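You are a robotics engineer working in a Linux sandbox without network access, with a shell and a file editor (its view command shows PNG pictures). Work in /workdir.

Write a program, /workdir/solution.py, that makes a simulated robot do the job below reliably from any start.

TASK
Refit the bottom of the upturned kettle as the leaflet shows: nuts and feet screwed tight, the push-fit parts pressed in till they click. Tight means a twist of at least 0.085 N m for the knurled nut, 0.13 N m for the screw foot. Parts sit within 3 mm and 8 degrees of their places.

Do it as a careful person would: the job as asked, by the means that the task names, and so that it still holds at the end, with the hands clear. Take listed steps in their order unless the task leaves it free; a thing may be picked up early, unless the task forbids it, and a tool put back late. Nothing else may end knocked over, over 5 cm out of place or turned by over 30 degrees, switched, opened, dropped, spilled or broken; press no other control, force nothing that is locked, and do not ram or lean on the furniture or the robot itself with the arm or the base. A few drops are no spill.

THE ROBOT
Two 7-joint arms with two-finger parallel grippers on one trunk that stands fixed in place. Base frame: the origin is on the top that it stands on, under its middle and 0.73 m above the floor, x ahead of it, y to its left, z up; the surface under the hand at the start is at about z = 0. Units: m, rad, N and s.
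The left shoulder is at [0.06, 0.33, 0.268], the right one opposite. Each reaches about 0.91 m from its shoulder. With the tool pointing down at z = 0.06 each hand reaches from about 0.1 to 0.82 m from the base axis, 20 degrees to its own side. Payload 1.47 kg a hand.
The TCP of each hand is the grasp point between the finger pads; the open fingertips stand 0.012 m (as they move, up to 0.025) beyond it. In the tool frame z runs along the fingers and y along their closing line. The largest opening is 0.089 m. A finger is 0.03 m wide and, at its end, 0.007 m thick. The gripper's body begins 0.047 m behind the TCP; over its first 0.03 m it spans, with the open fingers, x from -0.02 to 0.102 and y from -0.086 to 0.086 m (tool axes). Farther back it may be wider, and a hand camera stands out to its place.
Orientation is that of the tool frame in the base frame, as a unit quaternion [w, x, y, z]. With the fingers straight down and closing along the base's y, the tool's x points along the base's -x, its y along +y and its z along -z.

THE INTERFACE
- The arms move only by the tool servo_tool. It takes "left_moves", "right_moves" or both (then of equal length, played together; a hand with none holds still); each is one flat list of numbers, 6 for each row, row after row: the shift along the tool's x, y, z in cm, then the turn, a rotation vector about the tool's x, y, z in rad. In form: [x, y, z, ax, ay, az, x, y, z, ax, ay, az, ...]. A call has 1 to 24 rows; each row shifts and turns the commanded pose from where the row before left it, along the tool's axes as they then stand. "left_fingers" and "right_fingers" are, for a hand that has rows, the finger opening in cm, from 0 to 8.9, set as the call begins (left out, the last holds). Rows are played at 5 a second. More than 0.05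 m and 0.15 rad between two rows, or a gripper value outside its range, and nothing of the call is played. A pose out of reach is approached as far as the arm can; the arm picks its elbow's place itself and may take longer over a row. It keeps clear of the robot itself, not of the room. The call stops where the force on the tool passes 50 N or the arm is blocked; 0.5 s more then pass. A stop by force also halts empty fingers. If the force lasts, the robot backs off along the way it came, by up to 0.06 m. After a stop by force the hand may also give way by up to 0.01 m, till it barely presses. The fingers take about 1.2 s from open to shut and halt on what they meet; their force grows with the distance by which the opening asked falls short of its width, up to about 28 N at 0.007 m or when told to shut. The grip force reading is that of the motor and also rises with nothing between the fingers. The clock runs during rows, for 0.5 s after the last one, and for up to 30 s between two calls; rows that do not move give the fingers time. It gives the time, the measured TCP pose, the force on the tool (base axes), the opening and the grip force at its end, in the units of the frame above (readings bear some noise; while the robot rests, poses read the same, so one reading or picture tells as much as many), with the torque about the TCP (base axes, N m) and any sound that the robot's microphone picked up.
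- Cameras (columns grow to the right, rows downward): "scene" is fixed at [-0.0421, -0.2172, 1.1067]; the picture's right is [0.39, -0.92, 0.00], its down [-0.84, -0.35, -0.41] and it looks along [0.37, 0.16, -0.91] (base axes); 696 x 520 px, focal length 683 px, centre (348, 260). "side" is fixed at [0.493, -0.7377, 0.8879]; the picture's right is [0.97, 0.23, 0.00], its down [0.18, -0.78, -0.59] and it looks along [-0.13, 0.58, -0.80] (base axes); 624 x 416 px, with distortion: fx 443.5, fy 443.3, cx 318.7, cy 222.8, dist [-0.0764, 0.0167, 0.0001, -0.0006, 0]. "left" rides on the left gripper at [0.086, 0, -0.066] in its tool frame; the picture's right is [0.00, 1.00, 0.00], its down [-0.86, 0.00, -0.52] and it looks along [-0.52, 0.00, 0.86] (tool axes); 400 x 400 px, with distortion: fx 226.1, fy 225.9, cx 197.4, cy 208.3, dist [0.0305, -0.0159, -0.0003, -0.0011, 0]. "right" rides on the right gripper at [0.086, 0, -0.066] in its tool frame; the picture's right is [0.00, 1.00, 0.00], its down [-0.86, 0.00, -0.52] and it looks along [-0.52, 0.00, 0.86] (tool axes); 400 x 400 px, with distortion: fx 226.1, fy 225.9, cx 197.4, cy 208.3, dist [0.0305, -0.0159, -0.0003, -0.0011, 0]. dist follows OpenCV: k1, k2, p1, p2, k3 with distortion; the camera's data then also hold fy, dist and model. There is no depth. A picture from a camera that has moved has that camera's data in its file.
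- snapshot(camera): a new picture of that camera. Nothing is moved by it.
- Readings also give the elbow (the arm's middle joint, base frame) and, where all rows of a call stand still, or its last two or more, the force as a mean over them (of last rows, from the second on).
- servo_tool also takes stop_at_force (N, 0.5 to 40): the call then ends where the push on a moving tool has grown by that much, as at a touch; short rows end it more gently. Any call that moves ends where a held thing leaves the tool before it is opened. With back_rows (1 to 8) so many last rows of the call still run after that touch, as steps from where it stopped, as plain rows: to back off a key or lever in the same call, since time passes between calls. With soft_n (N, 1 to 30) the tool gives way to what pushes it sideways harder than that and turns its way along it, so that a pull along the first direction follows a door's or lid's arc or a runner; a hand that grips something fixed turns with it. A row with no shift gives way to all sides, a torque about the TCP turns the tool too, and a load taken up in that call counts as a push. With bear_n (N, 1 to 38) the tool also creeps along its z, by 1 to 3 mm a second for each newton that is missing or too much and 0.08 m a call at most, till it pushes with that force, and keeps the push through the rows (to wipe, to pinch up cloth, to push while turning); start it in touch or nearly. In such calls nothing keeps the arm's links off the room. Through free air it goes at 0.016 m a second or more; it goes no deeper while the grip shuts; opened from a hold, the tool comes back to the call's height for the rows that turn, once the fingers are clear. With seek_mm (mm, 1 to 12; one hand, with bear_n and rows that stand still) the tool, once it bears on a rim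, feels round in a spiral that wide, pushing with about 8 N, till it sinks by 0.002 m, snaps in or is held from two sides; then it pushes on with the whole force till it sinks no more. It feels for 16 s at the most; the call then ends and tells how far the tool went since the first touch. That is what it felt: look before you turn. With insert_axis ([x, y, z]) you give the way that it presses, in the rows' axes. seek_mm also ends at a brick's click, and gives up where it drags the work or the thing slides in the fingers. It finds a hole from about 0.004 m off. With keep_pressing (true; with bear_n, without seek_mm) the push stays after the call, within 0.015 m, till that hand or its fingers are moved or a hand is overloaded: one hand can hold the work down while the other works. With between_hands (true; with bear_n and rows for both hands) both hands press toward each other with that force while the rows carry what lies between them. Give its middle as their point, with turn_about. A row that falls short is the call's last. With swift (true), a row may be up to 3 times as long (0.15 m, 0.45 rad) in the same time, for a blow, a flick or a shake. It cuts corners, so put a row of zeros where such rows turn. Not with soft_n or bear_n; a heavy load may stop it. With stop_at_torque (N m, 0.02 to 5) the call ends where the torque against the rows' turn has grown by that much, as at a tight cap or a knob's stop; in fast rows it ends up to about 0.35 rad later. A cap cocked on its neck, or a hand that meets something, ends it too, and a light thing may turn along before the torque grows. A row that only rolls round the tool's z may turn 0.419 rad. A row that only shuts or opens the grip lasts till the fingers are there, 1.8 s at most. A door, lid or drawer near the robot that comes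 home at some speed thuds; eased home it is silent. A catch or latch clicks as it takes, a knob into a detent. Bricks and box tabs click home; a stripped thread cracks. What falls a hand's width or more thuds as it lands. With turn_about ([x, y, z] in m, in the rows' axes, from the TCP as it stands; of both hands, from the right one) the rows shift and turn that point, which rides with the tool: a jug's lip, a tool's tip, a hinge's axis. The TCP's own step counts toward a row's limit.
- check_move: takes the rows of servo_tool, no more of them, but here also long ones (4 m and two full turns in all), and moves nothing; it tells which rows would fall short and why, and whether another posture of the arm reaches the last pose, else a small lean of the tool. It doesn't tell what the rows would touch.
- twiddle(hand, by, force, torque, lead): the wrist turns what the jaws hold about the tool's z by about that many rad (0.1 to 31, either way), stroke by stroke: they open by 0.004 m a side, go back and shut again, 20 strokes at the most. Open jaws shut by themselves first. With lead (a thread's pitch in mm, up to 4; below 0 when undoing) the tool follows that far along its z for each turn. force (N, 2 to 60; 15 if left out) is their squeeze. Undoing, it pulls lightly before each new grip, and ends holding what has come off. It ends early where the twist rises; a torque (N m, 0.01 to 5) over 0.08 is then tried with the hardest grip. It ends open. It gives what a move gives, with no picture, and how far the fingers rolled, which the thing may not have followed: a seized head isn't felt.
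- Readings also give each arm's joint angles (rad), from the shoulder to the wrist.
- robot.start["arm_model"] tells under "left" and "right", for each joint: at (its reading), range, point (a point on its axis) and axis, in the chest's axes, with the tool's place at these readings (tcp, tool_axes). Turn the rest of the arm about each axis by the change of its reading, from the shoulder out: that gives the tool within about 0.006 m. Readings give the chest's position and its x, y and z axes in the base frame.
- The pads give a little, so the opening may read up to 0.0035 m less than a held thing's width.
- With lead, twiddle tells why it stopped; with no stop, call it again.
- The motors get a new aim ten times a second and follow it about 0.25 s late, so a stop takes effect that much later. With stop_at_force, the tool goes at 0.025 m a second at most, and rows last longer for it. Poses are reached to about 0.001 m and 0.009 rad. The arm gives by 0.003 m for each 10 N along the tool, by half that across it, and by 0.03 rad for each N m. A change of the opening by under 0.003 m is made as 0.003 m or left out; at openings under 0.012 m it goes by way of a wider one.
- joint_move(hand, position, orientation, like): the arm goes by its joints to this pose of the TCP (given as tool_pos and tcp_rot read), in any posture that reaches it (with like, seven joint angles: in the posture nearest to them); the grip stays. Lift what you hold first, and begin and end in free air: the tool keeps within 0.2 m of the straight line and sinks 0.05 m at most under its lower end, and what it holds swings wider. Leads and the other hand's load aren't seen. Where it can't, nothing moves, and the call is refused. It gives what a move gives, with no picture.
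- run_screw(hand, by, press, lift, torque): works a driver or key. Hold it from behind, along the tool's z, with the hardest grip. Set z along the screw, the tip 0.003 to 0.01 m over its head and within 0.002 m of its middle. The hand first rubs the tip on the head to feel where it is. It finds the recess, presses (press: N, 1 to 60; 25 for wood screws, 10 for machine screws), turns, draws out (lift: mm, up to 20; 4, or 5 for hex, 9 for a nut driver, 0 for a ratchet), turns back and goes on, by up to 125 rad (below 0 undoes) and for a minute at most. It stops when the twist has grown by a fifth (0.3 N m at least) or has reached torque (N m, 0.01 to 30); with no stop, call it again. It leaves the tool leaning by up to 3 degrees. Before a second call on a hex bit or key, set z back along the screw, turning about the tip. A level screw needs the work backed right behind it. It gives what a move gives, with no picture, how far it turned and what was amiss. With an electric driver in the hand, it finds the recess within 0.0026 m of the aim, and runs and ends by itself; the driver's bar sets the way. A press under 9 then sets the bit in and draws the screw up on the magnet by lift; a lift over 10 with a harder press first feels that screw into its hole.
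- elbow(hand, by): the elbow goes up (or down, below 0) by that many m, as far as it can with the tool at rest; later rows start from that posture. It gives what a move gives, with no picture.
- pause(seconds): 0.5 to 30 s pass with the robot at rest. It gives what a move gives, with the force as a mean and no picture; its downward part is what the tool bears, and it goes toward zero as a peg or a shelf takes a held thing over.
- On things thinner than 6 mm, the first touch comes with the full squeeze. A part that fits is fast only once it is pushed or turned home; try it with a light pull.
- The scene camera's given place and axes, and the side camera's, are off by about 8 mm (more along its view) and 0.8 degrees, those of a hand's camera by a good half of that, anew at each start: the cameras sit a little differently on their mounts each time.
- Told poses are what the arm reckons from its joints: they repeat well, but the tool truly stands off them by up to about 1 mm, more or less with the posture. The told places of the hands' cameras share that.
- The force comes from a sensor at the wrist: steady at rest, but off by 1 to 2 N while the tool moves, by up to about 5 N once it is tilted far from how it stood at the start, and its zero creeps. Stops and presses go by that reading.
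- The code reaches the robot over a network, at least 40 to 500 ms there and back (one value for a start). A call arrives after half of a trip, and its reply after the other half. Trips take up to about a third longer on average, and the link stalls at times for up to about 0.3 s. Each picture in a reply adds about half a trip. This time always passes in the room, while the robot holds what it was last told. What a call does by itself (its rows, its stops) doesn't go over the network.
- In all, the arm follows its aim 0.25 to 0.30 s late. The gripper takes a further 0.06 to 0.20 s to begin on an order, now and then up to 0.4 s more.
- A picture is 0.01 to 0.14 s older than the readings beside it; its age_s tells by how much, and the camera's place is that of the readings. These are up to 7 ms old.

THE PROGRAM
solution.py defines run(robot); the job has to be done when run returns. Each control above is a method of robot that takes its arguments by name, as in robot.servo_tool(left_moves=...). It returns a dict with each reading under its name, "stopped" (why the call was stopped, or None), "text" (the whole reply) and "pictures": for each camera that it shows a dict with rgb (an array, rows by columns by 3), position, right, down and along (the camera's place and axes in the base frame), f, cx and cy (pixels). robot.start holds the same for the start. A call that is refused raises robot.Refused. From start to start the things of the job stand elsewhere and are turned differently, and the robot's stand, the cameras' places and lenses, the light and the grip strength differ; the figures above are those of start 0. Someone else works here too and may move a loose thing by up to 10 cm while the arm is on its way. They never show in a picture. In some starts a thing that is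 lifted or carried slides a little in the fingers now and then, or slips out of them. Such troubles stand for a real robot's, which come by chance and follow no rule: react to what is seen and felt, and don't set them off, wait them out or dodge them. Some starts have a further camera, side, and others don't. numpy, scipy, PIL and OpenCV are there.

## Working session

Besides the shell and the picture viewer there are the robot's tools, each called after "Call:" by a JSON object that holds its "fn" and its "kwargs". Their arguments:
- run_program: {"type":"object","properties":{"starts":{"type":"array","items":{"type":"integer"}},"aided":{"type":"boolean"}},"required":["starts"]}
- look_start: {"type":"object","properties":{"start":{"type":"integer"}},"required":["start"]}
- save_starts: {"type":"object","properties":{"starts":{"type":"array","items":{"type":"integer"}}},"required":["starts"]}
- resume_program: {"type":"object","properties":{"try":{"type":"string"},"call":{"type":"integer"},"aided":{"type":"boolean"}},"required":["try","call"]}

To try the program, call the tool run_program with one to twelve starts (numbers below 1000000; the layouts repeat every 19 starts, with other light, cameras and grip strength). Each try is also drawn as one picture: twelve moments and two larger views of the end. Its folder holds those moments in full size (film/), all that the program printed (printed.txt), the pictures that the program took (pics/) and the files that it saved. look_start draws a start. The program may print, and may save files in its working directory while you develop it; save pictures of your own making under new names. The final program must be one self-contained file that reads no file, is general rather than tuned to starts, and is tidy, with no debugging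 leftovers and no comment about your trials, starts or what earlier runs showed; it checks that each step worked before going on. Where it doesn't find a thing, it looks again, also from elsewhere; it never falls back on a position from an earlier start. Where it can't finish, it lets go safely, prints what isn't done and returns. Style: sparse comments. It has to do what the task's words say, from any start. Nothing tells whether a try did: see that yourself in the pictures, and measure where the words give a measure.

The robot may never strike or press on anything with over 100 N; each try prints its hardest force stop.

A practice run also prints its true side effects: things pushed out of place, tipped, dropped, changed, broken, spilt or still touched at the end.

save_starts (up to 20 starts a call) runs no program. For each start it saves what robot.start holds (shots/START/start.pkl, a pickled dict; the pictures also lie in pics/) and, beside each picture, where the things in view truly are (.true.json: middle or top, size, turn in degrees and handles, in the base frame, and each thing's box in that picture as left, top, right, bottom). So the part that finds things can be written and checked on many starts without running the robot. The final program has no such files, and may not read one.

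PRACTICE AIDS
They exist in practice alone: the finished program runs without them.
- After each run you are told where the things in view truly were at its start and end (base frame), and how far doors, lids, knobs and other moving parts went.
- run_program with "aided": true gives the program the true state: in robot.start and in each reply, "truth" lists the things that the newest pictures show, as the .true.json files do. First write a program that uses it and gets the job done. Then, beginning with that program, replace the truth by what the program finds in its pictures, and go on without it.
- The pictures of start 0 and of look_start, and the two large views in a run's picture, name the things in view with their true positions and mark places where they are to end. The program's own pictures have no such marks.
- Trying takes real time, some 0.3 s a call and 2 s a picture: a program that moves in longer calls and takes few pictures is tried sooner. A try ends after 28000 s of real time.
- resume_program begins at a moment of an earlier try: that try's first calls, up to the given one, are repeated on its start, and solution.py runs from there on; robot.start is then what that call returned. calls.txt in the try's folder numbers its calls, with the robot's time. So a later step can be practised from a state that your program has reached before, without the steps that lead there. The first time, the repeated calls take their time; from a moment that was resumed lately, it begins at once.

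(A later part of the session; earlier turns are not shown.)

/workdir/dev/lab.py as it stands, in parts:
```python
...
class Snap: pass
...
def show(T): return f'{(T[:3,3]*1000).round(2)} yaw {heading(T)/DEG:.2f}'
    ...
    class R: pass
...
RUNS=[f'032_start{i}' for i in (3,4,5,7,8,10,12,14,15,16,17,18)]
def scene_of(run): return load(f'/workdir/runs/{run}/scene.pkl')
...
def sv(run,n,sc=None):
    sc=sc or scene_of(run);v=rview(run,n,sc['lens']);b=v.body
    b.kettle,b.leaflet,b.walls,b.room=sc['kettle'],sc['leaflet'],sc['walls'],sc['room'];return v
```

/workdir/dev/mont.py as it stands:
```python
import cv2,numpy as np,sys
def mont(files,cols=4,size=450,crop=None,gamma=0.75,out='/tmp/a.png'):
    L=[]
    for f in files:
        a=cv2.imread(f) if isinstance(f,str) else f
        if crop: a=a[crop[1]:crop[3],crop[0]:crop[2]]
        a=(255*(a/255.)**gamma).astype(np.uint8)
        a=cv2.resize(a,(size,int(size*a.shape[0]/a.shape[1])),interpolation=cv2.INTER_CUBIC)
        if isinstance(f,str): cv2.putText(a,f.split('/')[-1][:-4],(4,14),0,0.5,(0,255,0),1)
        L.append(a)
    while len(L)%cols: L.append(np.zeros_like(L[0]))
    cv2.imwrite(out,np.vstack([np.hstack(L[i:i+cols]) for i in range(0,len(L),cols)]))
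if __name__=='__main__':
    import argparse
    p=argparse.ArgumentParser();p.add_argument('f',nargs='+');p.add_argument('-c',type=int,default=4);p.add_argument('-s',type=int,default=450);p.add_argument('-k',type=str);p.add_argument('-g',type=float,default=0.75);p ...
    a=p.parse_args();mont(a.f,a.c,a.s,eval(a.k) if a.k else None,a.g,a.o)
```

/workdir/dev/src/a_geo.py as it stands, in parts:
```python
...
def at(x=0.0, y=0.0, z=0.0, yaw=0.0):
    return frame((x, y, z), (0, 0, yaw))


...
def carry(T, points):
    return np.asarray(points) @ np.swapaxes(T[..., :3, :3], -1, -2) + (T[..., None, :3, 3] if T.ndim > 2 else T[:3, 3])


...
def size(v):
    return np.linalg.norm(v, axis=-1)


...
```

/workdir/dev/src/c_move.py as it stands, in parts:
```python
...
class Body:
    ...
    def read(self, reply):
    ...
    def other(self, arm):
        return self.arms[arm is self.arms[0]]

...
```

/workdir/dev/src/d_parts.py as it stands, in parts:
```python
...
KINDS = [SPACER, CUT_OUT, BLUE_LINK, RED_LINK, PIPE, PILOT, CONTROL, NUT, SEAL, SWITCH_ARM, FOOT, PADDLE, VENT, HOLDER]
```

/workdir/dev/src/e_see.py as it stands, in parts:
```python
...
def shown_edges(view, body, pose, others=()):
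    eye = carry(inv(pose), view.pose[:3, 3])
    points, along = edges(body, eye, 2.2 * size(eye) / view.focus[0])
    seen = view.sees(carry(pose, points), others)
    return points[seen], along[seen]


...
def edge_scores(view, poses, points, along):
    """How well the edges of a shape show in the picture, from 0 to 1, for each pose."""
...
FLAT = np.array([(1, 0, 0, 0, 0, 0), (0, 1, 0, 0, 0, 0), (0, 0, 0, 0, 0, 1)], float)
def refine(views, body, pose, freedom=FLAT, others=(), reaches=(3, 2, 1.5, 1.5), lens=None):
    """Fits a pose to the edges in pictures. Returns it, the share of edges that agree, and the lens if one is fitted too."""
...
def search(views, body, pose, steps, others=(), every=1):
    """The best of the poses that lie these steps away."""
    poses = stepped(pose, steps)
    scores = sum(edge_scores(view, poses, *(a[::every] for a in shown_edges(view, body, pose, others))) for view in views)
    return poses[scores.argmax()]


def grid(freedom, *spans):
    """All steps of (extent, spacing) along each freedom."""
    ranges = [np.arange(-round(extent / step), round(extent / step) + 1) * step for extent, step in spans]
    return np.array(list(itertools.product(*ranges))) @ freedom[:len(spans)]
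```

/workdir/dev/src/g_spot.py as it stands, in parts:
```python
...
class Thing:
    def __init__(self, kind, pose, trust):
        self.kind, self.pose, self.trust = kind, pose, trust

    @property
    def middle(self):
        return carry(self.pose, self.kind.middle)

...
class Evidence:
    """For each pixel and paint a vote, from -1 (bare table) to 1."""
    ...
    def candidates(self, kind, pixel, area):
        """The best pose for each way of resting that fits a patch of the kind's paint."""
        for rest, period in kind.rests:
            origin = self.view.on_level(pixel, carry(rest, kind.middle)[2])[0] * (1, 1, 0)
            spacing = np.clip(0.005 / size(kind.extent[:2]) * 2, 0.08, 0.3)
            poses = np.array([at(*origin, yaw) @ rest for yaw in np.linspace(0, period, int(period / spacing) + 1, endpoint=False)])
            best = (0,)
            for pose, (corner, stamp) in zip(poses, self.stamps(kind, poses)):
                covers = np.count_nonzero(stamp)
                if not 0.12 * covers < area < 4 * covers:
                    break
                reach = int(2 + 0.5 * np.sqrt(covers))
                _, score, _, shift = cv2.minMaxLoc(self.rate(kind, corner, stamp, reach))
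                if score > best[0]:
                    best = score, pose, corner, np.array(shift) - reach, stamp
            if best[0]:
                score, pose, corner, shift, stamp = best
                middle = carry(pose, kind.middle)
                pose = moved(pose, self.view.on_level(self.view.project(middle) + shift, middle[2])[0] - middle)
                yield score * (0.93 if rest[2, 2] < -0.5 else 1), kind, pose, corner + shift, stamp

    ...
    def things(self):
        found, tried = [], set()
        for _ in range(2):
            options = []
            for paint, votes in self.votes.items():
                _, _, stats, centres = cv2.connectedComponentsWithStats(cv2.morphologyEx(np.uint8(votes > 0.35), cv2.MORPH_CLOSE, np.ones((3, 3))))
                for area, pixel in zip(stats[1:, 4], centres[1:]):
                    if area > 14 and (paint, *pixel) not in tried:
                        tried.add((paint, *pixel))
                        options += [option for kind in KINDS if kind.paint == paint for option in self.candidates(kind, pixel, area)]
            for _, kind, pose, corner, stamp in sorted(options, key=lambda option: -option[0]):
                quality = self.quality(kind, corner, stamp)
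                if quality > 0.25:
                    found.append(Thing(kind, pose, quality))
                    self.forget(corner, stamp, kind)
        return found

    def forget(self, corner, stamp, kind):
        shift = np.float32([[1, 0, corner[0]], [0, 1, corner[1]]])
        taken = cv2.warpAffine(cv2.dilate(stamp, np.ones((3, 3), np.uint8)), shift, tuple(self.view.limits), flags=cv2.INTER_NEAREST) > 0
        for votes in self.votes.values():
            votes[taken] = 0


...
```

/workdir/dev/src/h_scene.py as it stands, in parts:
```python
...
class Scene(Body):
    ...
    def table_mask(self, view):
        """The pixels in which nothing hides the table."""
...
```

```bash
cd /workdir/dev; python3 - <<'E'
s=open('src/g_spot.py').read()
s=s.replace('''        self.kind, self.pose, self.trust = kind, pose, trust
''','''        self.kind, self.pose, self.trust = kind, pose, trust
        self.rivals = []
''')
s=s.replace('''                yield score * (0.93 if rest[2, 2] < -0.5 else 1), kind, pose, corner + shift, stamp''',
'''                yield score * (1 if rest is kind.rests[0][0] else 0.94), kind, pose, corner + shift, stamp''')
s=s.replace('''                    found.append(Thing(kind, pose, quality))
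                    self.forget(corner, stamp, kind)''','''                    thing = Thing(kind, pose, quality)
                    thing.rivals = [Thing(other, T, votes / score) for votes, other, T, _, _ in options
                                    if score >= votes > 0.6 * score and size(carry(T, other.middle) - thing.middle) < 0.012]
                    found.append(thing)
                    self.forget(corner, stamp, kind)''')
s=s.replace("for _, kind, pose, corner, stamp in sorted(options","for score, kind, pose, corner, stamp in sorted(options")
s=s.replace('''        for votes in self.votes.values():
            votes[taken] = 0
''','''        own = np.max([self.votes[paint] for paint in kind.paints], 0)
        for votes in self.votes.values():
            votes[taken & (votes < own + 0.7)] = 0
''')
s+='''

def centred_on(kind):
    """A kind's shape with its origin in the middle."""
    body = kind.body.copy()
    body[:, :2] -= kind.middle[:2]
    body[:, 5:7] -= kind.middle[2]
    return body


def sharpen(views, thing, others=(), span=0.003):
    """Fits a thing that rests on the table to the edges in pictures; returns its pose and how well the edges show."""
    body, pose = centred_on(thing.kind), thing.pose @ at(*thing.kind.middle)
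    turns = thing.kind.period > 0 or abs(pose[2, 2]) < 0.9
    swing = min(0.008 / size(thing.kind.extent[:2]), 0.3)
    pose = search(views, body, pose, grid(FLAT, (span, span / 4), (span, span / 4), (swing * turns, swing / 3)), others)
    pose = refine(views, body, pose, FLAT[:2 + turns], others, (2, 1.5, 1.5, 1.2))[0]
    score = np.mean([edge_scores(view, pose[None], *shown_edges(view, body, pose, others))[0] for view in views])
    return pose @ at(*-thing.kind.middle), score
'''
open('src/g_spot.py','w').write(s)
E
cat > /tmp/d2.py <<'E'
import sys;sys.path.insert(0,'/workdir/dev')
from lab import *
import collections
out=collections.defaultdict(list);ims=[]
for run in RUNS[int(sys.argv[1])::int(sys.argv[2])]:
    sc=scene_of(run)
    for n,t in sc['close']:
        if t['name'] in('bottom cover','parts holder'): continue
        v=sv(run,n,sc);clear=v.body.table_mask(v);c=np.array(t['centre'])
        tt=[q for q in v.truth if q['name']==t['name'] and size(c-q['centre'])<.003]
        F=[f for f in Evidence(v,clear).things() if size(f.middle-c)<.015 and f.kind.paint==[k for k in KINDS if k.name==t['name']][0].paint]
        if not F: print('NONE',run,n,t['name']);continue
        f=F[0];R=[]
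        for r in f.rivals:
            P,s=sharpen([v],r);up=[i for i,(T,_) in enumerate(r.kind.rests) if size(T[2,:3]-P[2,:3])<.1][0]
            R.append((r.kind.name[-6:],up,round(r.trust,2),round(float(s),2),((carry(P,r.kind.middle)-c)[:2]*1000).round(1),P,r.kind))
        R.sort(key=lambda r:-r[3])
        out[t['name']].append(f"{run[9:]:>2}/{n} q{f.trust:.2f} "+' | '.join(f'{r[0]} {r[1]} c{r[2]} e{r[3]}' for r in R)+f'  {R[0][4]}')
for k,L in out.items():
    print(k);print('\n'.join('   '+l for l in L))
E
python3 /tmp/d2.py 0 2
```

```text
steam pipe
    3/21 q0.72 m pipe 0 c1.0 e0.57 | m pipe 1 c0.71 e0.31  [ 1.4 -1.3]
    5/28 q0.68 m pipe 0 c1.0 e0.59 | m pipe 1 c0.78 e0.37  [0. 1.]
    8/22 q0.51 m pipe 0 c1.0 e0.75 | m pipe 1 c0.83 e0.49  [0.3 0.6]
   12/22 q0.70 m pipe 0 c1.0 e0.57 | m pipe 1 c0.73 e0.34  [ 0.3 -0.7]
   15/22 q0.51 m pipe 0 c1.0 e0.73 | m pipe 1 c0.76 e0.46  [0.8 0.5]
   17/23 q0.81 m pipe 0 c1.0 e0.48 | m pipe 1 c0.77 e0.27  [ 0.2 -1.4]
kettle control
    3/22 q0.37 ontrol 0 c1.0 e0.55  [ 0.7 -1. ]
    5/29 q0.31 ontrol 0 c1.0 e0.58  [-0.2 -0.3]
    8/23 q0.54 ontrol 0 c1.0 e0.55  [-0.1  0.3]
   12/23 q0.61 ontrol 0 c1.0 e0.56 | ontrol 1 c0.68 e0.26  [0.2 0.1]
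   15/27 q0.45 ontrol 0 c1.0 e0.52 | ontrol 2 c0.65 e0.32  [ 1.1 -0. ]
   17/21 q0.45 ontrol 0 c1.0 e0.57 | ontrol 2 c0.66 e0.34  [0.3 0.1]
red link
    3/23 q0.72 d link 1 c1.0 e0.61 | d link 0 c1.0 e0.54 | d link 2 c0.92 e0.51 | paddle 0 c0.66 e0.41 | d link 3 c0.71 e0.38 | paddle 2 c0.66 e0.35 | paddle 1 c0.87 e0.33  [-0.1 -1.2]
    5/27 q0.78 d link 1 c1.0 e0.54 | d link 0 c0.84 e0.48 | d link 2 c0.89 e0.45 | paddle 1 c0.73 e0.31  [-0.  -0.4]
    8/30 q0.76 d link 1 c1.0 e0.55 | d link 0 c1.0 e0.49 | paddle 0 c0.75 e0.43 | d link 2 c0.89 e0.4 | paddle 2 c0.73 e0.35 | d link 3 c0.68 e0.31 | paddle 1 c0.86 e0.18  [-0.2  0.3]
   12/31 q0.77 d link 1 c1.0 e0.49 | d link 0 c0.99 e0.43 | d link 2 c0.95 e0.41 | paddle 0 c0.79 e0.35 | d link 3 c0.69 e0.33 | paddle 2 c0.76 e0.31 | paddle 1 c0.91 e0.27  [0.  0.3]
   15/30 q0.79 d link 1 c1.0 e0.57 | d link 0 c0.8 e0.45 | d link 2 c0.87 e0.45 | paddle 0 c0.62 e0.38 | paddle 1 c0.68 e0.33 | paddle 2 c0.63 e0.32  [1.  0.5]
   17/31 q0.78 d link 1 c1.0 e0.55 | d link 2 c0.92 e0.46 | d link 0 c0.79 e0.44 | paddle 1 c0.7 e0.32  [0.2 0.6]
thermal cut-out
    3/24 q0.71 ut-out 0 c1.0 e0.62 | ut-out 1 c0.82 e0.46  [ 1. -1.]
    5/26 q0.77 ut-out 0 c1.0 e0.66 | ut-out 1 c0.82 e0.38  [-0.2 -0.9]
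    8/31 q0.78 ut-out 0 c1.0 e0.57 | ut-out 1 c0.83 e0.37  [-0.1  0.2]
   12/29 q0.78 ut-out 0 c1.0 e0.53 | ut-out 1 c0.85 e0.37  [-0.2 -0.3]
   15/24 q0.62 ut-out 0 c1.0 e0.65 | ut-out 1 c0.83 e0.46  [ 1.9 -0.5]
   17/20 q0.63 ut-out 0 c1.0 e0.61 | ut-out 1 c0.85 e0.4  [-0.2 -1. ]
switch arm
    3/25 q0.57 ch arm 1 c1.0 e0.52 | ch arm 2 c0.91 e0.33 | ch arm 0 c0.92 e0.27 | ch arm 3 c0.88 e0.26  [-0.7 -0.7]
    5/20 q0.81 ch arm 1 c1.0 e0.62 | ch arm 2 c0.7 e0.45 | ch arm 3 c0.74 e0.45 | ch arm 0 c0.73 e0.36  [-0.4 -0.2]
    8/25 q0.68 ch arm 1 c1.0 e0.58 | ch arm 0 c0.95 e0.4 | ch arm 2 c0.79 e0.34 | ch arm 3 c0.84 e0.33  [0.2 0.2]
   12/21 q0.80 ch arm 1 c1.0 e0.58 | ch arm 2 c0.78 e0.42 | ch arm 3 c0.78 e0.31  [-0.2  0.4]
   15/28 q0.79 ch arm 1 c1.0 e0.57 | ch arm 2 c0.76 e0.4 | ch arm 0 c0.81 e0.39 | ch arm 3 c0.77 e0.38  [0.3 0.1]
   17/26 q0.71 ch arm 1 c1.0 e0.56 | ch arm 2 c0.8 e0.41 | ch arm 0 c0.98 e0.38 | ch arm 3 c0.89 e0.3  [ 0.1 -0.7]
ceramic spacer
    3/26 q0.76 spacer 0 c1.0 e0.75 | nt cap 2 c0.84 e0.55 | nt cap 0 c0.82 e0.46 | spacer 1 c0.91 e0.44 | nt cap 1 c0.78 e0.32  [-1.4 -0.4]
    3/28 q0.75 spacer 0 c1.0 e0.66 | nt cap 2 c0.79 e0.5 | nt cap 0 c0.8 e0.39 | spacer 1 c0.92 e0.37 | nt cap 1 c0.76 e0.27  [-0.2 -0.2]
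    5/22 q0.59 spacer 0 c1.0 e0.63 | nt cap 2 c0.87 e0.5 | nt cap 0 c0.85 e0.4 | spacer 1 c0.92 e0.39 | nt cap 1 c0.87 e0.31  [1.  0.1]
    5/32 q0.55 spacer 0 c1.0 e0.64 | nt cap 2 c0.78 e0.47 | spacer 1 c0.92 e0.36 | nt cap 0 c0.8 e0.36 | nt cap 1 c0.77 e0.28  [0.  0.2]
    8/32 q0.62 spacer 0 c1.0 e0.73 | nt cap 2 c0.74 e0.56 | nt cap 0 c0.78 e0.47 | spacer 1 c0.9 e0.42 | nt cap 1 c0.8 e0.31  [0.5 0. ]
   12/27 q0.67 spacer 0 c1.0 e0.69 | nt cap 2 c0.88 e0.53 | nt cap 0 c0.93 e0.43 | spacer 1 c0.95 e0.42 | nt cap 1 c0.88 e0.32  [-0.4  0.5]
   12/32 q0.78 spacer 0 c1.0 e0.67 | nt cap 2 c0.8 e0.48 | spacer 1 c0.91 e0.4 | nt cap 0 c0.83 e0.4 | nt cap 1 c0.79 e0.32  [ 0.  -0.4]
   15/23 q0.48 spacer 0 c1.0 e0.65 | nt cap 2 c0.68 e0.48 | spacer 1 c0.86 e0.43 | nt cap 0 c0.61 e0.32 | nt cap 1 c0.74 e0.3  [ 0.4 -0.2]
   15/33 q0.44 spacer 0 c1.0 e0.64 | nt cap 2 c0.74 e0.51 | nt cap 0 c0.66 e0.41 | spacer 1 c0.81 e0.36 | nt cap 1 c0.75 e0.31  [ 0.8 -0.1]
   17/25 q0.67 spacer 0 c1.0 e0.72 | nt cap 2 c0.82 e0.56 | nt cap 0 c0.84 e0.46 | spacer 1 c0.92 e0.44 | nt cap 1 c0.8 e0.38  [ 0.5 -0.6]
   17/29 q0.70 spacer 0 c1.0 e0.71 | nt cap 2 c0.83 e0.49 | spacer 1 c0.95 e0.41 | nt cap 0 c0.83 e0.4 | nt cap 1 c0.79 e0.32  [-0.6 -0.7]
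pilot light
    3/27 q0.58  light 1 c1.0 e0.52 |  light 0 c0.78 e0.46  [-1.5  0.4]
    5/25 q0.61  light 1 c1.0 e0.54 |  light 0 c0.76 e0.42  [-1.2 -0.5]
    8/26 q0.64  light 1 c1.0 e0.43  [-0.4  1. ]
   12/25 q0.67  light 1 c1.0 e0.42 |  light 0 c0.68 e0.28  [-0.2  0.4]
   15/31 q0.57  light 1 c1.0 e0.36  [0.6 0. ]
   17/30 q0.60  light 1 c1.0 e0.49 |  light 0 c0.71 e0.29  [-1.2 -0.5]
knurled nut
    3/29 q0.70 ed nut 0 c1.0 e0.68 | ed nut 1 c0.91 e0.43  [-0.  -0.1]
    5/23 q0.73 ed nut 0 c1.0 e0.64 | ed nut 1 c0.9 e0.43  [ 0.4 -1.1]
    5/31 q0.72 ed nut 0 c1.0 e0.65 | ed nut 1 c0.9 e0.42  [0.5 1. ]
    8/27 q0.69 ed nut 0 c1.0 e0.66 | ed nut 1 c0.91 e0.44  [0.3 0.5]
   12/28 q0.68 ed nut 0 c1.0 e0.68 | ed nut 1 c0.92 e0.43  [ 0.9 -0.6]
   15/25 q0.73 ed nut 0 c1.0 e0.65 | ed nut 1 c0.9 e0.42  [ 1.9 -0.3]
   17/22 q0.70 ed nut 0 c1.0 e0.7 | ed nut 1 c0.92 e0.47  [ 0.9 -0.3]
   17/27 q0.69 ed nut 0 c1.0 e0.65 | ed nut 1 c0.91 e0.43  [0.6 0.4]
switch paddle
    3/30 q0.91 paddle 0 c1.0 e0.62 | paddle 2 c0.89 e0.41 | paddle 1 c0.91 e0.39 | d link 1 c0.67 e0.36 | d link 0 c0.77 e0.34 | d link 2 c0.64 e0.29  [-1.2  0.1]
    5/34 q0.83 paddle 0 c1.0 e0.52 | paddle 2 c0.89 e0.32 | d link 0 c0.78 e0.31 | paddle 1 c0.88 e0.29 | d link 1 c0.64 e0.28 | d link 2 c0.63 e0.27  [-0.4 -1.2]
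    8/24 q0.88 paddle 0 c1.0 e0.57 | d link 0 c0.79 e0.35 | paddle 2 c0.88 e0.35 | paddle 1 c0.86 e0.33 | d link 1 c0.65 e0.31 | d link 2 c0.62 e0.28  [0.7 0.7]
   12/33 q0.91 paddle 0 c1.0 e0.56 | paddle 2 c0.9 e0.4 | paddle 1 c0.89 e0.38 | d link 0 c0.76 e0.37 | d link 1 c0.66 e0.34 | d link 2 c0.63 e0.27  [-1.6  0.1]
   15/29 q0.88 paddle 0 c1.0 e0.59 | paddle 1 c0.9 e0.35 | paddle 2 c0.9 e0.34 | d link 0 c0.76 e0.33 | d link 2 c0.63 e0.27 | d link 1 c0.66 e0.26  [1.1 1.1]
screw foot
    3/31 q0.60 w foot 0 c1.0 e0.52 | w foot 2 c0.94 e0.49 | w foot 1 c0.95 e0.34  [ 0.3 -0.6]
    3/34 q0.73 w foot 0 c1.0 e0.48 | w foot 2 c0.95 e0.42 | w foot 1 c0.94 e0.3  [-0.8 -1.2]
    5/30 q0.77 w foot 0 c1.0 e0.51 | w foot 2 c0.96 e0.48 | w foot 1 c0.95 e0.34  [-0.1 -1.2]
    5/36 q0.82 w foot 0 c1.0 e0.56 | w foot 2 c0.95 e0.52 | w foot 1 c0.94 e0.34  [-0.5 -1.3]
    5/37 q0.81 w foot 0 c1.0 e0.47 | w foot 2 c0.94 e0.44 | w foot 1 c0.93 e0.33  [-0.7 -0.9]
    8/29 q0.81 w foot 0 c1.0 e0.58 | w foot 2 c0.94 e0.47 | w foot 1 c0.95 e0.32  [-1.1  0. ]
   12/26 q0.58 w foot 0 c1.0 e0.51 | w foot 2 c0.96 e0.44 | w foot 1 c0.97 e0.41  [1.2 0.8]
   12/35 q0.54 w foot 0 c1.0 e0.48 | w foot 2 c0.95 e0.36 | w foot 1 c0.95 e0.35  [ 0.8 -0.7]
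   15/32 q0.74 w foot 0 c1.0 e0.52 | w foot 2 c0.96 e0.49 | w foot 1 c0.94 e0.33  [-0.3 -2.8]
   15/34 q0.45 nt cap 0 c0.68 e0.54 | w foot 0 c1.0 e0.4 | nt cap 2 c0.63 e0.39 | nt cap 1 c0.65 e0.3 | w foot 2 c0.95 e0.28 | w foot 1 c0.95 e0.27  [-0.  -0.8]
   15/37 q0.65 w foot 0 c1.0 e0.53 | w foot 2 c0.95 e0.44 | w foot 1 c0.95 e0.32  [ 0.8 -1.8]
   17/32 q0.47 w foot 0 c1.0 e0.44 | w foot 2 c0.94 e0.37 | w foot 1 c0.94 e0.33  [ 1.  -0.6]
   17/34 q0.53 w foot 0 c1.0 e0.52 | w foot 2 c0.95 e0.44 | w foot 1 c0.94 e0.3  [0.3 0.2]
blue link
    3/32 q0.73 e link 1 c1.0 e0.4 | e link 2 c0.96 e0.37 | e link 0 c0.94 e0.35  [-7.2 -2.2]
    5/21 q0.71 e link 0 c0.79 e0.42 | e link 1 c1.0 e0.42 | e link 2 c1.0 e0.42  [ 6.7 -4.1]
    8/28 q0.68 e link 0 c0.87 e0.52 | e link 1 c1.0 e0.45 | e link 2 c0.98 e0.45  [ 0.4 -7.1]
   12/24 q0.67 e link 1 c1.0 e0.42 | e link 0 c0.99 e0.38 | e link 2 c1.0 e0.37 | e link 3 c0.66 e0.32  [0.4 0.3]
   15/26 q0.73 e link 0 c0.94 e0.41 | e link 1 c0.99 e0.41 | e link 2 c1.0 e0.39  [10.  -2.8]
   17/24 q0.59 e link 2 c0.99 e0.4 | e link 1 c1.0 e0.34 | e link 3 c0.72 e0.28  [-0.7 -1.2]
coupler seal
    3/33 q0.46 r seal 0 c1.0 e0.5 | e link 0 c0.85 e0.36  [-0.1 -0.6]
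    5/33 q0.63 r seal 0 c1.0 e0.66 | r seal 1 c0.72 e0.38  [-0.1 -0.2]
   12/34 q0.72 r seal 0 c1.0 e0.66 | r seal 1 c0.78 e0.39  [ 0.9 -1.3]
   15/36 q0.71 r seal 0 c1.0 e0.66 | r seal 1 c0.79 e0.39  [-0.1 -1.7]
   17/28 q0.60 r seal 0 c1.0 e0.69 | r seal 1 c0.73 e0.42  [-0.1  0.2]
vent cap
    5/35 q0.78 nt cap 0 c1.0 e0.74 | nt cap 2 c0.89 e0.56 | nt cap 1 c0.92 e0.45 | spacer 1 c0.77 e0.43 | spacer 0 c0.77 e0.4  [-0.5 -0.3]
   15/35 q0.58 nt cap 0 c1.0 e0.66 | nt cap 2 c0.94 e0.49 | nt cap 1 c0.93 e0.39 | spacer 1 c0.81 e0.38 | spacer 0 c0.85 e0.36  [ 1.2 -0.2]
```

```bash
cd /workdir/dev; for f in x8 x9 x10 x11 x12; do echo "## $f"; cat $f.py; done; ls ../runs | tr '\n' ' '
```

```text
## x8

def text(b): print('   ', [l for l in heard(b)], b.reply['stopped']) if heard(b) else 0
def run(robot):
    b = resumed(robot, KEYS[:9]); arm = b.arms[1]; key = ('knurled nut', 1)
    G = arm.pose.copy(); K0 = heading(b.K)
    def tr(tag):
        t = b.truth(key[0], G); b.h(arm, G, f'{tag} yaw {heading(inv(b.K) @ arm.pose) / DEG:.0f} nut {t["foot_top_z"]} {t["yaw"]}')
    T = at(.3695, -.1218, .2003, K0 + 110 * DEG + np.pi) @ DOWN
    for tq in (.15, 1.0):
        b.fingers(arm, .021); b.slide(arm, T, turn=.4); b.settle(arm, T); tr('ready')
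        b.call('twiddle', hand='right', by=.8, lead=.7, torque=tq, force=60); tr('twiddle'); text(b)
    T = at(.3695, -.1218, .2003, K0 + 58 * DEG + np.pi) @ DOWN
    b.fingers(arm, .021); b.slide(arm, T, turn=.4); b.settle(arm, T); b.fingers(arm, 0); tr('undo')
    for k in range(16):
        b.play(arm, [0, 0, 0, 0, 0, -.07]); (tr if k % 2 == 0 else lambda t: b.h(arm, G, t))('slow'); text(b)
    b.fingers(arm, .021); b.slide(arm, moved(arm.pose, UP * .04))
    key = ('steam pipe', 0); b.K = kettle(b, arm, 'k1'); P = b.K @ SEAT[key]
    arm, G, H, Q = b.choose([arm], [P @ at(z=.02 + fingertip(.012), yaw=y) @ DOWN for y in ROUND], .02, key, .04)
    b.travel(arm, H, Q); b.slide(arm, moved(G, UP * .009), rest=1); b.settle(arm, moved(G, UP * .009)); b.bias = arm.force; b.fingers(arm, 0)
    for k in range(10):
        b.play(arm, [[0, 0, .06, 0, 0, .12], [0, 0, .06, 0, 0, -.24], [0, 0, .04, 0, 0, .12]]); t = b.truth(key[0], P); b.h(arm, G, f'twist {t["centre"]} {t["tilt"]}')
        if arm.force[2] > 12: break
    ease(b, arm, G); b.fingers(arm, .02); b.slide(arm, H); print(b.truth(key[0], P))
## x9

def run(robot):
    b = resumed(robot, KEYS[:8] + [('knurled nut', 1)]); arm = b.arms[1]; R = [arm]
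    b.K = kettle(b, arm, 'k0')
    key = ('knurled nut', 1); P = b.K @ SEAT[key]
    T = P @ at(z=.0035 + fingertip(.0135), yaw=np.pi * 1.5 + .58) @ DOWN
    b.fingers(arm, .021); b.travel(arm, moved(T, UP * .04)); b.slide(arm, T, rest=1)
    screw(b, arm, P, .003, .0135, np.pi * 1.5, 1.16, .0007, .0003, name=key[0])
    key = ('coupler seal', 0)
    t = b.truth(key[0], b.things[key][0]); print(t)
    if t: b.things[key] = (at(*t['centre'][:2]), BODIES[key[0]])
    if size(b.things[key][0][:2, 3] - (.18, -.408)) < .02: shift(b, key, .031, (.27, -.22))
    fit(b, key, .031, .004, ROUND, SEAT[key], ROUND, .027, top=30)
    key = ('switch arm', 0); body = BODIES[key[0]]; arm = b.arms[0]
    b.park(b.arms[1]); b.travel(arm, eye_pose((.394, .155, 0), .16, 0, 20 * DEG)); v = look(b, arm, 'arm0'); best = []
    for s in (1, -1):
        for y in (0, np.pi):
            C = at(.394, .155, .005, -126 * DEG + y) @ spin(x=s * np.pi / 2) @ at(z=-.0125)
            C = search([v], body, C, grid(FLAT, (.005, .001), (.005, .001), (.1, .05))); C, a, _ = refine([v], body, C); print(s, y, a); best.append((a, C))
    b.things[key] = (max(best, key=lambda t: t[0])[1], body)
    print(b.things[key][0].round(3))
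## x10

def run(robot):
    b = resumed(robot, KEYS[:8] + [('knurled nut', 1)]); arm = b.arms[0]; key = ('coupler seal', 0)
    b.K = at(.4053, -.1221, .1547, -90.6 * DEG); seat = b.K @ SEAT[key]
    G = seat @ at(z=.0107 + fingertip(.0245), yaw=heading(inv(seat) @ arm.pose) + np.pi) @ DOWN
    b.slide(arm, moved(G, UP * .034)); b.fingers(arm, .0245); b.settle(arm, moved(G, UP * .031)); b.bias = arm.force; b.h(arm, G, 'hover'); shot(b, arm, 'hover')
    b.slide(arm, G, step=.002, stop_at_force=3); b.h(arm, G, 'down'); shot(b, arm, 'down'); print(b.truth(key[0], seat))
    for k in range(8):
        press(b, arm, G, 12, step=4, n=3); print(b.truth(key[0], seat))
        if arm.force[2] < 3: b.slide(arm, G, step=.002, stop_at_force=3); b.h(arm, G, 'down')
    shot(b, arm, 'pressed')
## x11

def run(robot):
    b = resumed(robot, KEYS[:8] + [('knurled nut', 1), ('coupler seal', 0)]); arm = b.arms[0]; key = ('coupler seal', 0)
    b.K = at(.4053, -.1221, .1547, -90.6 * DEG); seat = b.K @ SEAT[key]
    G = seat @ at(z=.0107 + fingertip(.0245), yaw=heading(inv(seat) @ arm.pose) + np.pi) @ DOWN; b.bias = np.zeros(3)
    press(b, arm, G, 36); print(b.truth(key[0], seat)); ease(b, arm, G); b.slide(arm, moved(G, UP * .05)); shot(b, arm, 'seal_done'); print(b.truth(key[0], seat))
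    key = ('switch arm', 0); body = BODIES[key[0]]
    b.travel(arm, eye_pose((.394, .155, 0), .16, 0, 20 * DEG)); v = look(b, arm, 'arm0'); best = []
    for s in (1, -1):
        for y in (0, np.pi):
            C = at(.394, .155, .005, -126 * DEG + y) @ spin(x=s * np.pi / 2) @ at(z=-.0125)
            C = search([v], body, C, grid(FLAT, (.005, .001), (.005, .001), (.1, .05))); C, a, _ = refine([v], body, C); print(s, y, a); best.append((a, C))
    b.things[key] = (max(best, key=lambda t: t[0])[1], body)
    print(b.things[key][0].round(4))
## x12
DONE = KEYS[:8] + [('knurled nut', 1), ('coupler seal', 0), ('switch arm', 0), ('bottom cover', 0), ('screw foot', 0)]
def run(robot):
    b = resumed(robot, DONE); arm = b.arms[1]
    key = ('bottom cover', 0); b.K = locate(b, arm, key, 'c_done', .004, .05)
    b.fine = [(b.K, KETTLE_BULK), (b.K, KETTLE), (HOLD, HOLDER)]
    global kettle
    def kettle(b, arm, name, others): return locate(b, arm, ('bottom cover', 0), name, .002, .03)
    fit(b, ('switch paddle', 0), .02, .003, np.arange(4) * np.pi / 2, SEAT['switch paddle', 0], np.arange(4) * np.pi / 2, .008, top=30)
    shift(b, ('vent cap', 0), .016, (.24, -.22))
    fit(b, ('vent cap', 0), .016, .007, ROUND, SEAT['vent cap', 0], ROUND, .007, top=30)
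002_start0 003_start0 005_start0 006_start0 007_start0 008_start0 009_start0 010_start0 011_start0 012_start0 013_start0 014_start0 015_start0 016_start0 017_start0 018_start0 019_start0 020_start0 021_start0 022_start0 023_start0 024_start0 025_start0 026_start0 027_start0 028_start0 029_start0 030_start0 031_start0 031_start15 031_start2 031_start8 032_start10 032_start12 032_start14 032_start15 032_start16 032_start17 032_start18 032_start3 032_start4 032_start5 032_start7 032_start8 
```

```bash
cd /workdir/runs; grep -h " grip \|^grip\|^lift" 0{08,09,1?,2?,30}_start0/printed.txt 2>/dev/null | sed 's/ F .*//' | awk '{print $1,$(NF-2),$NF}' | sort | uniq -c | sort -k3 -n | awk '{printf "%s:%s/%s  ",$2,$3,$4}' | fold -w 200; for d in 024 025 026 027 028 030; do echo "== $d"; grep -vE "^(left_|right_|chest|time_s|left joints|right joints)" ${d}_start0/printed.txt | sed "s/| {.*//; s/| None//; s/ [lr] \[[^]]*\]//; s/'size': \[[^]]*\], //" | cut -c1-150 | head -28; done
```

```text
grip:10.0/27.9  lift:10.0/27.5  grip:11.1/27.2  grip:11.1/27.4  grip:11.1/27.8  grip:11.5/28.1  lift:11.5/27.5  grip:11.5/27.8  grip:11.8/27.8  grip:11.8/28.1  lift:11.8/27.5  grip:11.8/27.6  lift:11.
8/28.0  grip:12.6/28.1  lift:12.6/28.0  grip:12.9/27.7  lift:12.9/28.2  grip:14.1/27.3  grip:14.1/27.7  grip:14.1/28.0  grip:14.1/28.6  lift:14.1/28.1  grip:15.5/28.0  grip:15.5/28.1  lift:15.5/27.9  
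grip:15.9/27.8  grip:15.9/28.0  lift:15.9/28.1  grip:17.8/28.0  lift:17.8/28.2  grip:18.5/27.7  lift:18.5/28.2  grip:20.0/27.9  lift:20.0/28.3  grip:21.8/28.5  lift:21.8/28.2  lift:26.6/1.1  lift:28.5
/0.2  lift:29.2/1.2  lift:29.6/1.4  lift:30.0/0.6  lift:30.7/0.6  grip:34.8/27.8  lift:34.8/27.3  grip:72.2/27.5  == 024
press d=[-1.   1.9  3.8] 1184.1 w 24.4 g 0.6 F [ 0.6 -1.1  9.6] M [-0.05 -0.03  0.05]  
press d=[-0.9  2.  -0.1] 1185.0 w 24.1 g 0.0 F [-0.2 -0.3  9.2] M [0.01 0.05 0.04]  
press d=[-0.7  1.9 -0.3] 1185.8 w 24.4 g 1.5 F [-1.6  1.2 13.8] M [0.08 0.14 0.03]  
press d=[-0.9  1.9 -0.4] 1186.6 w 24.8 g 1.9 F [-2.1  2.6 19.1] M [0.12 0.16 0.01]  
press d=[-0.8  1.8 -0.5] 1187.5 w 25.2 g 2.6 F [-2.8  4.  23.7] M [ 0.16  0.29 -0.02]  
press d=[-0.9  1.9 -0.6] 1188.4 w 25.5 g 4.2 F [-3.7  4.5 29. ] M [ 0.17  0.27 -0.04]  
press d=[-1.   1.7 -0.7] 1189.2 w 25.9 g 5.4 F [-4.   4.4 32.9] M [ 0.18  0.3  -0.04]  
press d=[-1.2  1.8 -0.8] 1190.0 w 25.9 g 5.5 F [-3.8  3.3 33.8] M [ 0.15  0.22 -0.03]  
press d=[-1.3  1.7 -0.8] 1190.8 w 25.9 g 5.6 F [-4.2  3.6 34.9] M [ 0.17  0.19 -0.03]  
{'name': 'coupler seal', 'centre': [0.405, -0.121, 0.177], 'yaw': -143.0, 'tilt': 0, 'foot_top_z': [0.172, 0.183]}
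ease d=[-1.1  1.6 -0.4] 1191.8 w 24.8 g 2.1 F [-0.5 -1.1 15.7] M [0.   0.06 0.02]  
ease d=[-1.   1.6 -0.2] 1192.7 w 24.4 g 1.4 F [ 0.9 -2.9  7.4] M [-0.03 -0.01  0.07]  
ease d=[-1.   2.   0.2] 1193.5 w 24.1 g 0.2 F [ 0.9 -2.6  4. ] M [-0.03 -0.07  0.06]  
ease d=[-0.8  1.8  0.2] 1195.0 w 24.1 g 0.1 F [ 0.2 -0.7  0.9] M [ 0.04 -0.01  0.04] | stopped in row 1 (left hand): the held thing left the tool; the
{'name': 'coupler seal', 'centre': [0.405, -0.121, 0.177], 'yaw': -143.0, 'tilt': 0, 'foot_top_z': [0.172, 0.183]}
1 0 0.85999143
1 3.141592653589793 0.52372986
-1 0 0.49374375
-1 3.141592653589793 0.6051101
[[-0.5937  0.     -0.8047  0.4042]
 [-0.8047 -0.      0.5937  0.1471]
 [ 0.      1.      0.      0.005 ]
 [ 0.      0.      0.      1.    ]]
== 025
up [0. 1. 0.]
choose right 2.14 gap 4.0
tool axes [[ 0.44 -0.32  0.84]
 [-0.59 -0.8  -0.  ]
 [ 0.67 -0.5  -0.54]]
locate ('switch arm', 0) [394.1 154.3   5. ] moved 0.2 turn [-0. -0.  0.] agree 0.87
locate ('switch arm', 0) [394.2 154.3   5. ] moved 0.1 turn [-0.  0.  0.] agree 0.78
at d=[ 0.3 -0.   0.1] 1220.0 w 85.8 g 0.1 F [-0.1 -0.5 -0.9] M [-0.03 -0.07  0.05]  
at d=[ 0.3 -0.   0.1] 1220.0 w 85.8 g 0.1 F [-0.1 -0.5 -0.9] M [-0.03 -0.07  0.05]  
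grip 1221.9 w 72.2 g 27.5 F [ 0.1 -0.4 -0.8] M [-0.05 -0.05  0.02]  
choose right 0.22 gap 45.8
hover d=[ 0.3 -0.1  6.1] 1232.9 w 72.2 g 27.0 F [-0.1 -0.3 -0.5] M [ 0.04  0.03 -0.05]  
touch d=[0.5 0.6 0.2] 1236.0 w 72.2 g 27.4 F [-0.2 -0.2  0.2] M [ 0.02  0.06 -0.06] | stopped in row 5 (right hand): the force on the tool changed by 
open d=[0.  0.3 0.1] 1238.5 w 85.8 g 0.1 F [-0.1 -0.3 -0.4] M [ 0.03  0.04 -0.04]  
locate ('switch arm', 0) [380.  200.1  12.5] moved 0.1 turn [-0.  -0.  -0.3] agree 0.81
TRUE {'name': 'switch arm', 'centre': [0.38, 0.2, 0.013], 'yaw': -105.0, 'tilt': 0, 'foot_top_z': [0.0, 0.025]}
== 026
choose right 0.13 gap 52.9
at 1254.7 w 22.6 g 0.0 F [-0.1 -0.5 -0.5] M [ 0.06  0.01 -0.01]  
 err [ 0.19 -0.32 -0.02]
grip 1255.9 w 10.0 g 27.9 F [-0.1 -0.5 -0.4] M [ 0.06  0.01 -0.01]  
lift 1258.4 w 10.0 g 27.5 F [-0.1 -0.2 -0.7] M [ 0.02  0.   -0.01]  
choose right 1.64 gap 2.3
hover 1267.6 w 10.0 g 27.5 F [ 0.  -0.4 -0.5] M [ 0.04  0.03 -0.01]  
kettle [ 404.6 -122.   154.7] -90.3 0.45
hover d=[ 0.1 -0.5  9.2] 1273.8 w 10.0 g 28.2 F [-0.1 -0.2 -0.7] M [ 0.02  0.01 -0.01]  
down d=[ 0.2 -0.4  0.9] 1276.8 w 10.0 g 27.8 F [ 0.  -0.1  0.1] M [ 0.03  0.07 -0.01] | stopped in row 4 (right hand): the force on the tool changed b
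press d=[ 0.  -0.2 -0.3] 1277.6 w 10.0 g 27.8 F [-0.7 -0.6  5. ] M [ 0.02  0.21 -0.01]  
   HEARD snap
{'name': 'switch arm', 'centre': [0.405, -0.186, 0.167], 'yaw': -90.0, 'tilt': 0, 'foot_top_z': [0.154, 0.179]}
ease d=[ 0.1 -0.2 -0.3] 1279.9 w 10.0 g 27.6 F [ 0.4 -0.1 -0.1] M [0.06 0.04 0.  ]  
TRUE {'name': 'switch arm', 'centre': [0.405, -0.186, 0.167], 'yaw': -90.0, 'tilt': 0, 'foot_top_z': [0.154, 0.179]} seat [ 0.4043 -0.186   0.1547]
== 027
kettle [ 404.9 -122.4  154.7] -90.1 0.57
choose right 0.09 gap 60.0
locate ('bottom cover', 0) [ 433.6 -388.3   22.5] moved 0.3 turn [ 0.  0. -0.] agree 0.82
grip d=[ 0.  -0.6  1. ] 1297.9 w 34.8 g 27.8 F [-0.1 -0.2  0. ] M [ 0.05  0.11 -0.01]  
locate ('bottom cover', 0) [ 433.9 -388.7   22.5] moved 0.5 turn [0.  0.  0.1] agree 0.67
lift d=[-0.2  0.3 59.7] 1300.8 w 34.8 g 27.3 F [ 0.  -0.3 -1.6] M [ 0.02  0.02 -0.02]  
in hand [ 0.03902304  0.08614147 -0.19166216] [ 0.13035762  0.07476074 -0.14791242] 0.6893694
in hand [ 0.28939889  0.79123455 -0.12769177] [0.52591945 0.22617919 0.04342353] 0.67550063
{'name': 'bottom cover', 'centre': [0.405, -0.123, 0.252], 'yaw': -90.0, 'tilt': 0, 'foot_top_z': [0.229, 0.274]} [ 404.94 -122.4   154.7 ] yaw -90.15
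down d=[-0.4 -0.1 15.4] 1316.5 w 34.8 g 28.0 F [ 0.  -0.2 -1.3] M [ 0.01  0.03 -0.01]  
hover d=[ 0.1 -0.2 16.6] 1319.8 w 34.8 g 28.0 F [ 0.1 -0.3 -1.3] M [ 0.04  0.04 -0.01]  
{'name': 'bottom cover', 'centre': [0.405, -0.123, 0.194], 'yaw': -90.0, 'tilt': 0, 'foot_top_z': [0.171, 0.216]} [-0.14965553  0.02509633  0.06853319
down d=[-0.2  0.2  0.2] 1323.6 w 34.8 g 28.0 F [ 0.4 -0.1 -0.3] M [-0.01  0.03 -0.01] | stopped in row 7 (right hand): the force on the tool changed b
press d=[-0.1  0.2  0.2] 1324.4 w 34.8 g 28.4 F [-0.4 -0.6  2. ] M [ 0.    0.06 -0.01]  
press d=[-0.1  0.2  0.2] 1325.2 w 34.8 g 28.3 F [ 0.1 -0.2  5.2] M [-0.03  0.13 -0.02]  
{'name': 'bottom cover', 'centre': [0.405, -0.122, 0.177], 'yaw': -90.0, 'tilt': 0, 'foot_top_z': [0.155, 0.2]}
== 028
ease d=[-0.1  0.   0. ] 1327.5 w 34.8 g 27.9 F [ 0.  -0.3  0. ] M [ 0.01  0.   -0.02]  
(1, 0, 0) 0.0 d=[ 0.3 -0.1 15.3] 1332.2 w 34.8 g 28.2 F [ 0.1 -0.4 -1.5] M [ 0.04  0.03 -0.01]  
   down -0.0 d=[1.1 0.  0.2] 1334.3 w 34.8 g 27.8 F [-0.4 -0.4 -0.2] M [ 0.01  0.06 -0.03] | stopped in row 6 (right hand): the force on the tool chan
(-1, 0, 0) -0.0 d=[-1.2  0.3 15.8] 1337.0 w 34.8 g 27.7 F [ 0.  -0.2 -1.4] M [ 0.02  0.02 -0.02]  
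   down 0.0 d=[-0.3 -0.1  0.1] 1339.1 w 34.8 g 27.3 F [-0.1 -0.5 -0.2] M [ 0.03  0.06 -0.02] | stopped in row 6 (right hand): the force on the tool ch
(0, 1.5, 0) 0.0 d=[-0.4  1.3 15.5] 1343.8 w 34.8 g 27.9 F [ 0.  -0.2 -1.5] M [ 0.01  0.03 -0.02]  
   down 0.0 d=[ 0.   1.5 -0.1] 1346.0 w 34.8 g 27.9 F [ 0.6 -1.  -0.4] M [ 0.04  0.06 -0.01] | stopped in row 6 (right hand): the force on the tool ch
(0, -2, 0) 0.0 d=[ 0.7 -1.7 15.7] 1350.6 w 34.8 g 28.0 F [ 0.  -0.3 -1.3] M [ 0.03  0.02 -0.02]  
   down -0.0 d=[ 0.9 -2.1 13.7] 1351.8 w 34.8 g 27.7 F [ 0.1 -0.4 -1.4] M [ 0.04  0.04 -0.02] | stopped in row 3 (right hand): the force on the tool c
(0, 0, 1) 1.0 d=[ 0.3 -0.1 16.2] 1354.5 w 34.8 g 27.1 F [ 0.  -0.3 -1.5] M [ 0.04  0.03 -0.02]  
   down 0.9 d=[ 0.3 -0.1 11.8] 1355.8 w 34.8 g 28.2 F [ 0.2  0.  -1.5] M [0.03 0.03 0.  ] | stopped in row 4 (right hand): the force on the tool chang
(0, 0, -2) -2.1 d=[-0.1 -0.2 15.8] 1358.5 w 34.8 g 28.0 F [-0.1 -0.4 -1.4] M [ 0.04  0.01 -0.01]  
   down -2.2 d=[ 0.2  0.  13.2] 1359.8 w 34.8 g 28.1 F [ 0.  -0.3 -0.3] M [0.1  0.08 0.01] | stopped in row 3 (right hand): the force on the tool chan
(0, 0, 0) 0.1 d=[ 0.   0.  16.4] 1362.4 w 34.8 g 28.1 F [ 0.  -0.2 -1.7] M [ 0.02  0.02 -0.02]  
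   down 0.0 d=[0.  0.2 0. ] 1364.7 w 34.8 g 27.6 F [ 0.1 -0.3 -0.5] M [ 0.03  0.04 -0.02] | stopped in row 7 (right hand): the force on the tool chang
press d=[0.  0.2 0. ] 1365.5 w 34.8 g 28.0 F [ 0.  -0.4  5. ] M [0.01 0.15 0.01]  
press d=[ 0.3  0.3 -0.1] 1366.3 w 34.8 g 28.3 F [-3.5 -2.2 13.1] M [ 0.01  0.19 -0.02]  
press d=[ 0.2  0.3 -0.2] 1367.2 w 34.8 g 28.3 F [-2.1 -1.6 17.2] M [0.04 0.19 0.  ]  
press d=[ 0.4  0.5 -1.7] 1368.0 w 34.8 g 28.0 F [-3.6 -2.  21.9] M [-0.01  0.17 -0.03]  
press d=[ 0.5  0.4 -2. ] 1368.8 w 34.8 g 27.9 F [-4.6 -0.7 25.8] M [ 0.04  0.23 -0.04]  
press d=[ 0.4  0.4 -2. ] 1369.6 w 34.8 g 27.6 F [-2.4 -1.8 27.5] M [0.04 0.29 0.02]  
ease d=[-0.4  0.3 -2.1] 1370.4 w 34.8 g 28.1 F [3.  1.3 4.8] M [ 0.07 -0.1  -0.02]  
ease d=[-0.3  0.4 -2.1] 1371.4 w 34.8 g 28.1 F [1.  0.4 2.3] M [ 0.08 -0.1  -0.03]  
ease d=[-0.4  0.4 -2.1] 1372.2 w 34.8 g 27.9 F [2.4 1.  1.4] M [ 0.06 -0.11 -0.01]  
{'name': 'bottom cover', 'centre': [0.404, -0.122, 0.177], 'yaw': -90.0, 'tilt': 0, 'foot_top_z': [0.155, 0.2]}
locate ('bottom cover', 0) [ 404.1 -122.3  177.2] moved 3.3 turn [ 0.   0.  -0.4] agree 0.74
choose right 2.06 gap 13.4
at 1387.2 w 30.3 g 0.1 F [ 0.2 -0.1 -0.6] M [-0.01  0.05 -0.01]  
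== 030
locate ('bottom cover', 0) [ 404.2 -120.9  177.2] moved 1.9 turn [ 0.   0.  -0.3] agree 0.75
choose right 1.25 gap 54.2
at 1517.0 w 31.8 g 0.1 F [ 0.  -0.1 -0.7] M [ 0.01  0.02 -0.01]  
 err [ 1.   -0.5   0.45]
grip 1518.4 w 20.0 g 27.9 F [-0.1 -0.3 -0.8] M [ 0.03  0.   -0.01]  
lift 1521.0 w 20.0 g 28.3 F [-0.1  0.  -1. ] M [ 0.    0.01 -0.01]  
choose right 1.5 gap 2.7
hover 1531.3 w 20.0 g 28.1 F [ 0.  -0.2 -0.8] M [ 0.01  0.03 -0.01]  
locate ('bottom cover', 0) [ 404.  -120.   177.2] moved 0.8 turn [ 0.   0.  -0.3] agree 0.61
hover d=[ 0.1  0.7 11.1] 1537.0 w 20.0 g 28.5 F [ 0.1 -0.3 -0.8] M [ 0.03  0.04 -0.01]  
down d=[ 0.8 -0.6  0.6] 1540.2 w 20.0 g 27.5 F [-0.3 -0.4  0.4] M [ 0.01  0.03 -0.01] | stopped in row 5 (right hand): the force on the tool changed b
press d=[ 0.8 -0.7  0.4] 1541.2 w 20.0 g 27.5 F [-0.8 -1.3  5. ] M [-0.02  0.05 -0.01]  
press d=[ 1.  -0.8  0.3] 1542.1 w 20.0 g 28.0 F [-1.4 -1.1 10.7] M [-0.02  0.06 -0.01]  
press d=[ 1.3 -0.7  0.2] 1542.9 w 20.0 g 28.0 F [-3.4 -3.3 16.5] M [-0.06  0.1  -0.01]  
press d=[ 0.9 -1.2 -0.9] 1543.8 w 20.0 g 27.8 F [-4.3 -4.4 21.4] M [-0.02  0.24  0.04]  
   HEARD snap
{'name': 'switch paddle', 'centre': [0.404, -0.211, 0.179], 'yaw': -1.0, 'tilt': 0, 'foot_top_z': [0.173, 0.185]}
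ease d=[ 0.7 -1.  -0.8] 1546.0 w 20.0 g 28.0 F [ 0.6 -0.9  5.3] M [-0.03 -0.07  0.  ]  
ease d=[ 0.6 -1.  -0.8] 1546.9 w 20.0 g 27.7 F [1.2 0.6 1.8] M [ 0.04 -0.09 -0.03]  
TRUE {'name': 'switch paddle', 'centre': [0.404, -0.211, 0.179], 'yaw': -1.0, 'tilt': 0, 'foot_top_z': [0.173, 0.185]} seat [ 0.403  -0.21    0.1737]
choose right 0.17 gap 8.1
{'name': 'vent cap', 'centre': [0.285, -0.068, 0.007], 'yaw': 108.0, 'tilt': 0, 'foot_top_z': [0.0, 0.013]}
grip 1560.8 w 15.9 g 27.8 F [-0.2 -0.1 -0.9] M [-0.05 -0.02  0.01]  
choose right 0.66 gap 37.2
down d=[ 0.6  1.3 -0.1] 1568.6 w 15.9 g 27.6 F [ 0.1 -0.1 -0.6] M [-0.06  0.03 -0.01] | stopped in row 2 (right hand): the force on the tool changed b
locate ('vent cap', 0) [ 240.9 -220.2    6.8] moved 0.9 turn [-0.   0.   3.9] agree 0.84
{'name': 'vent cap', 'centre': [0.241, -0.22, 0.007], 'yaw': 93.0, 'tilt': 0, 'foot_top_z': [0.0, 0.013]}
choose left 0.26 gap 54.3
```

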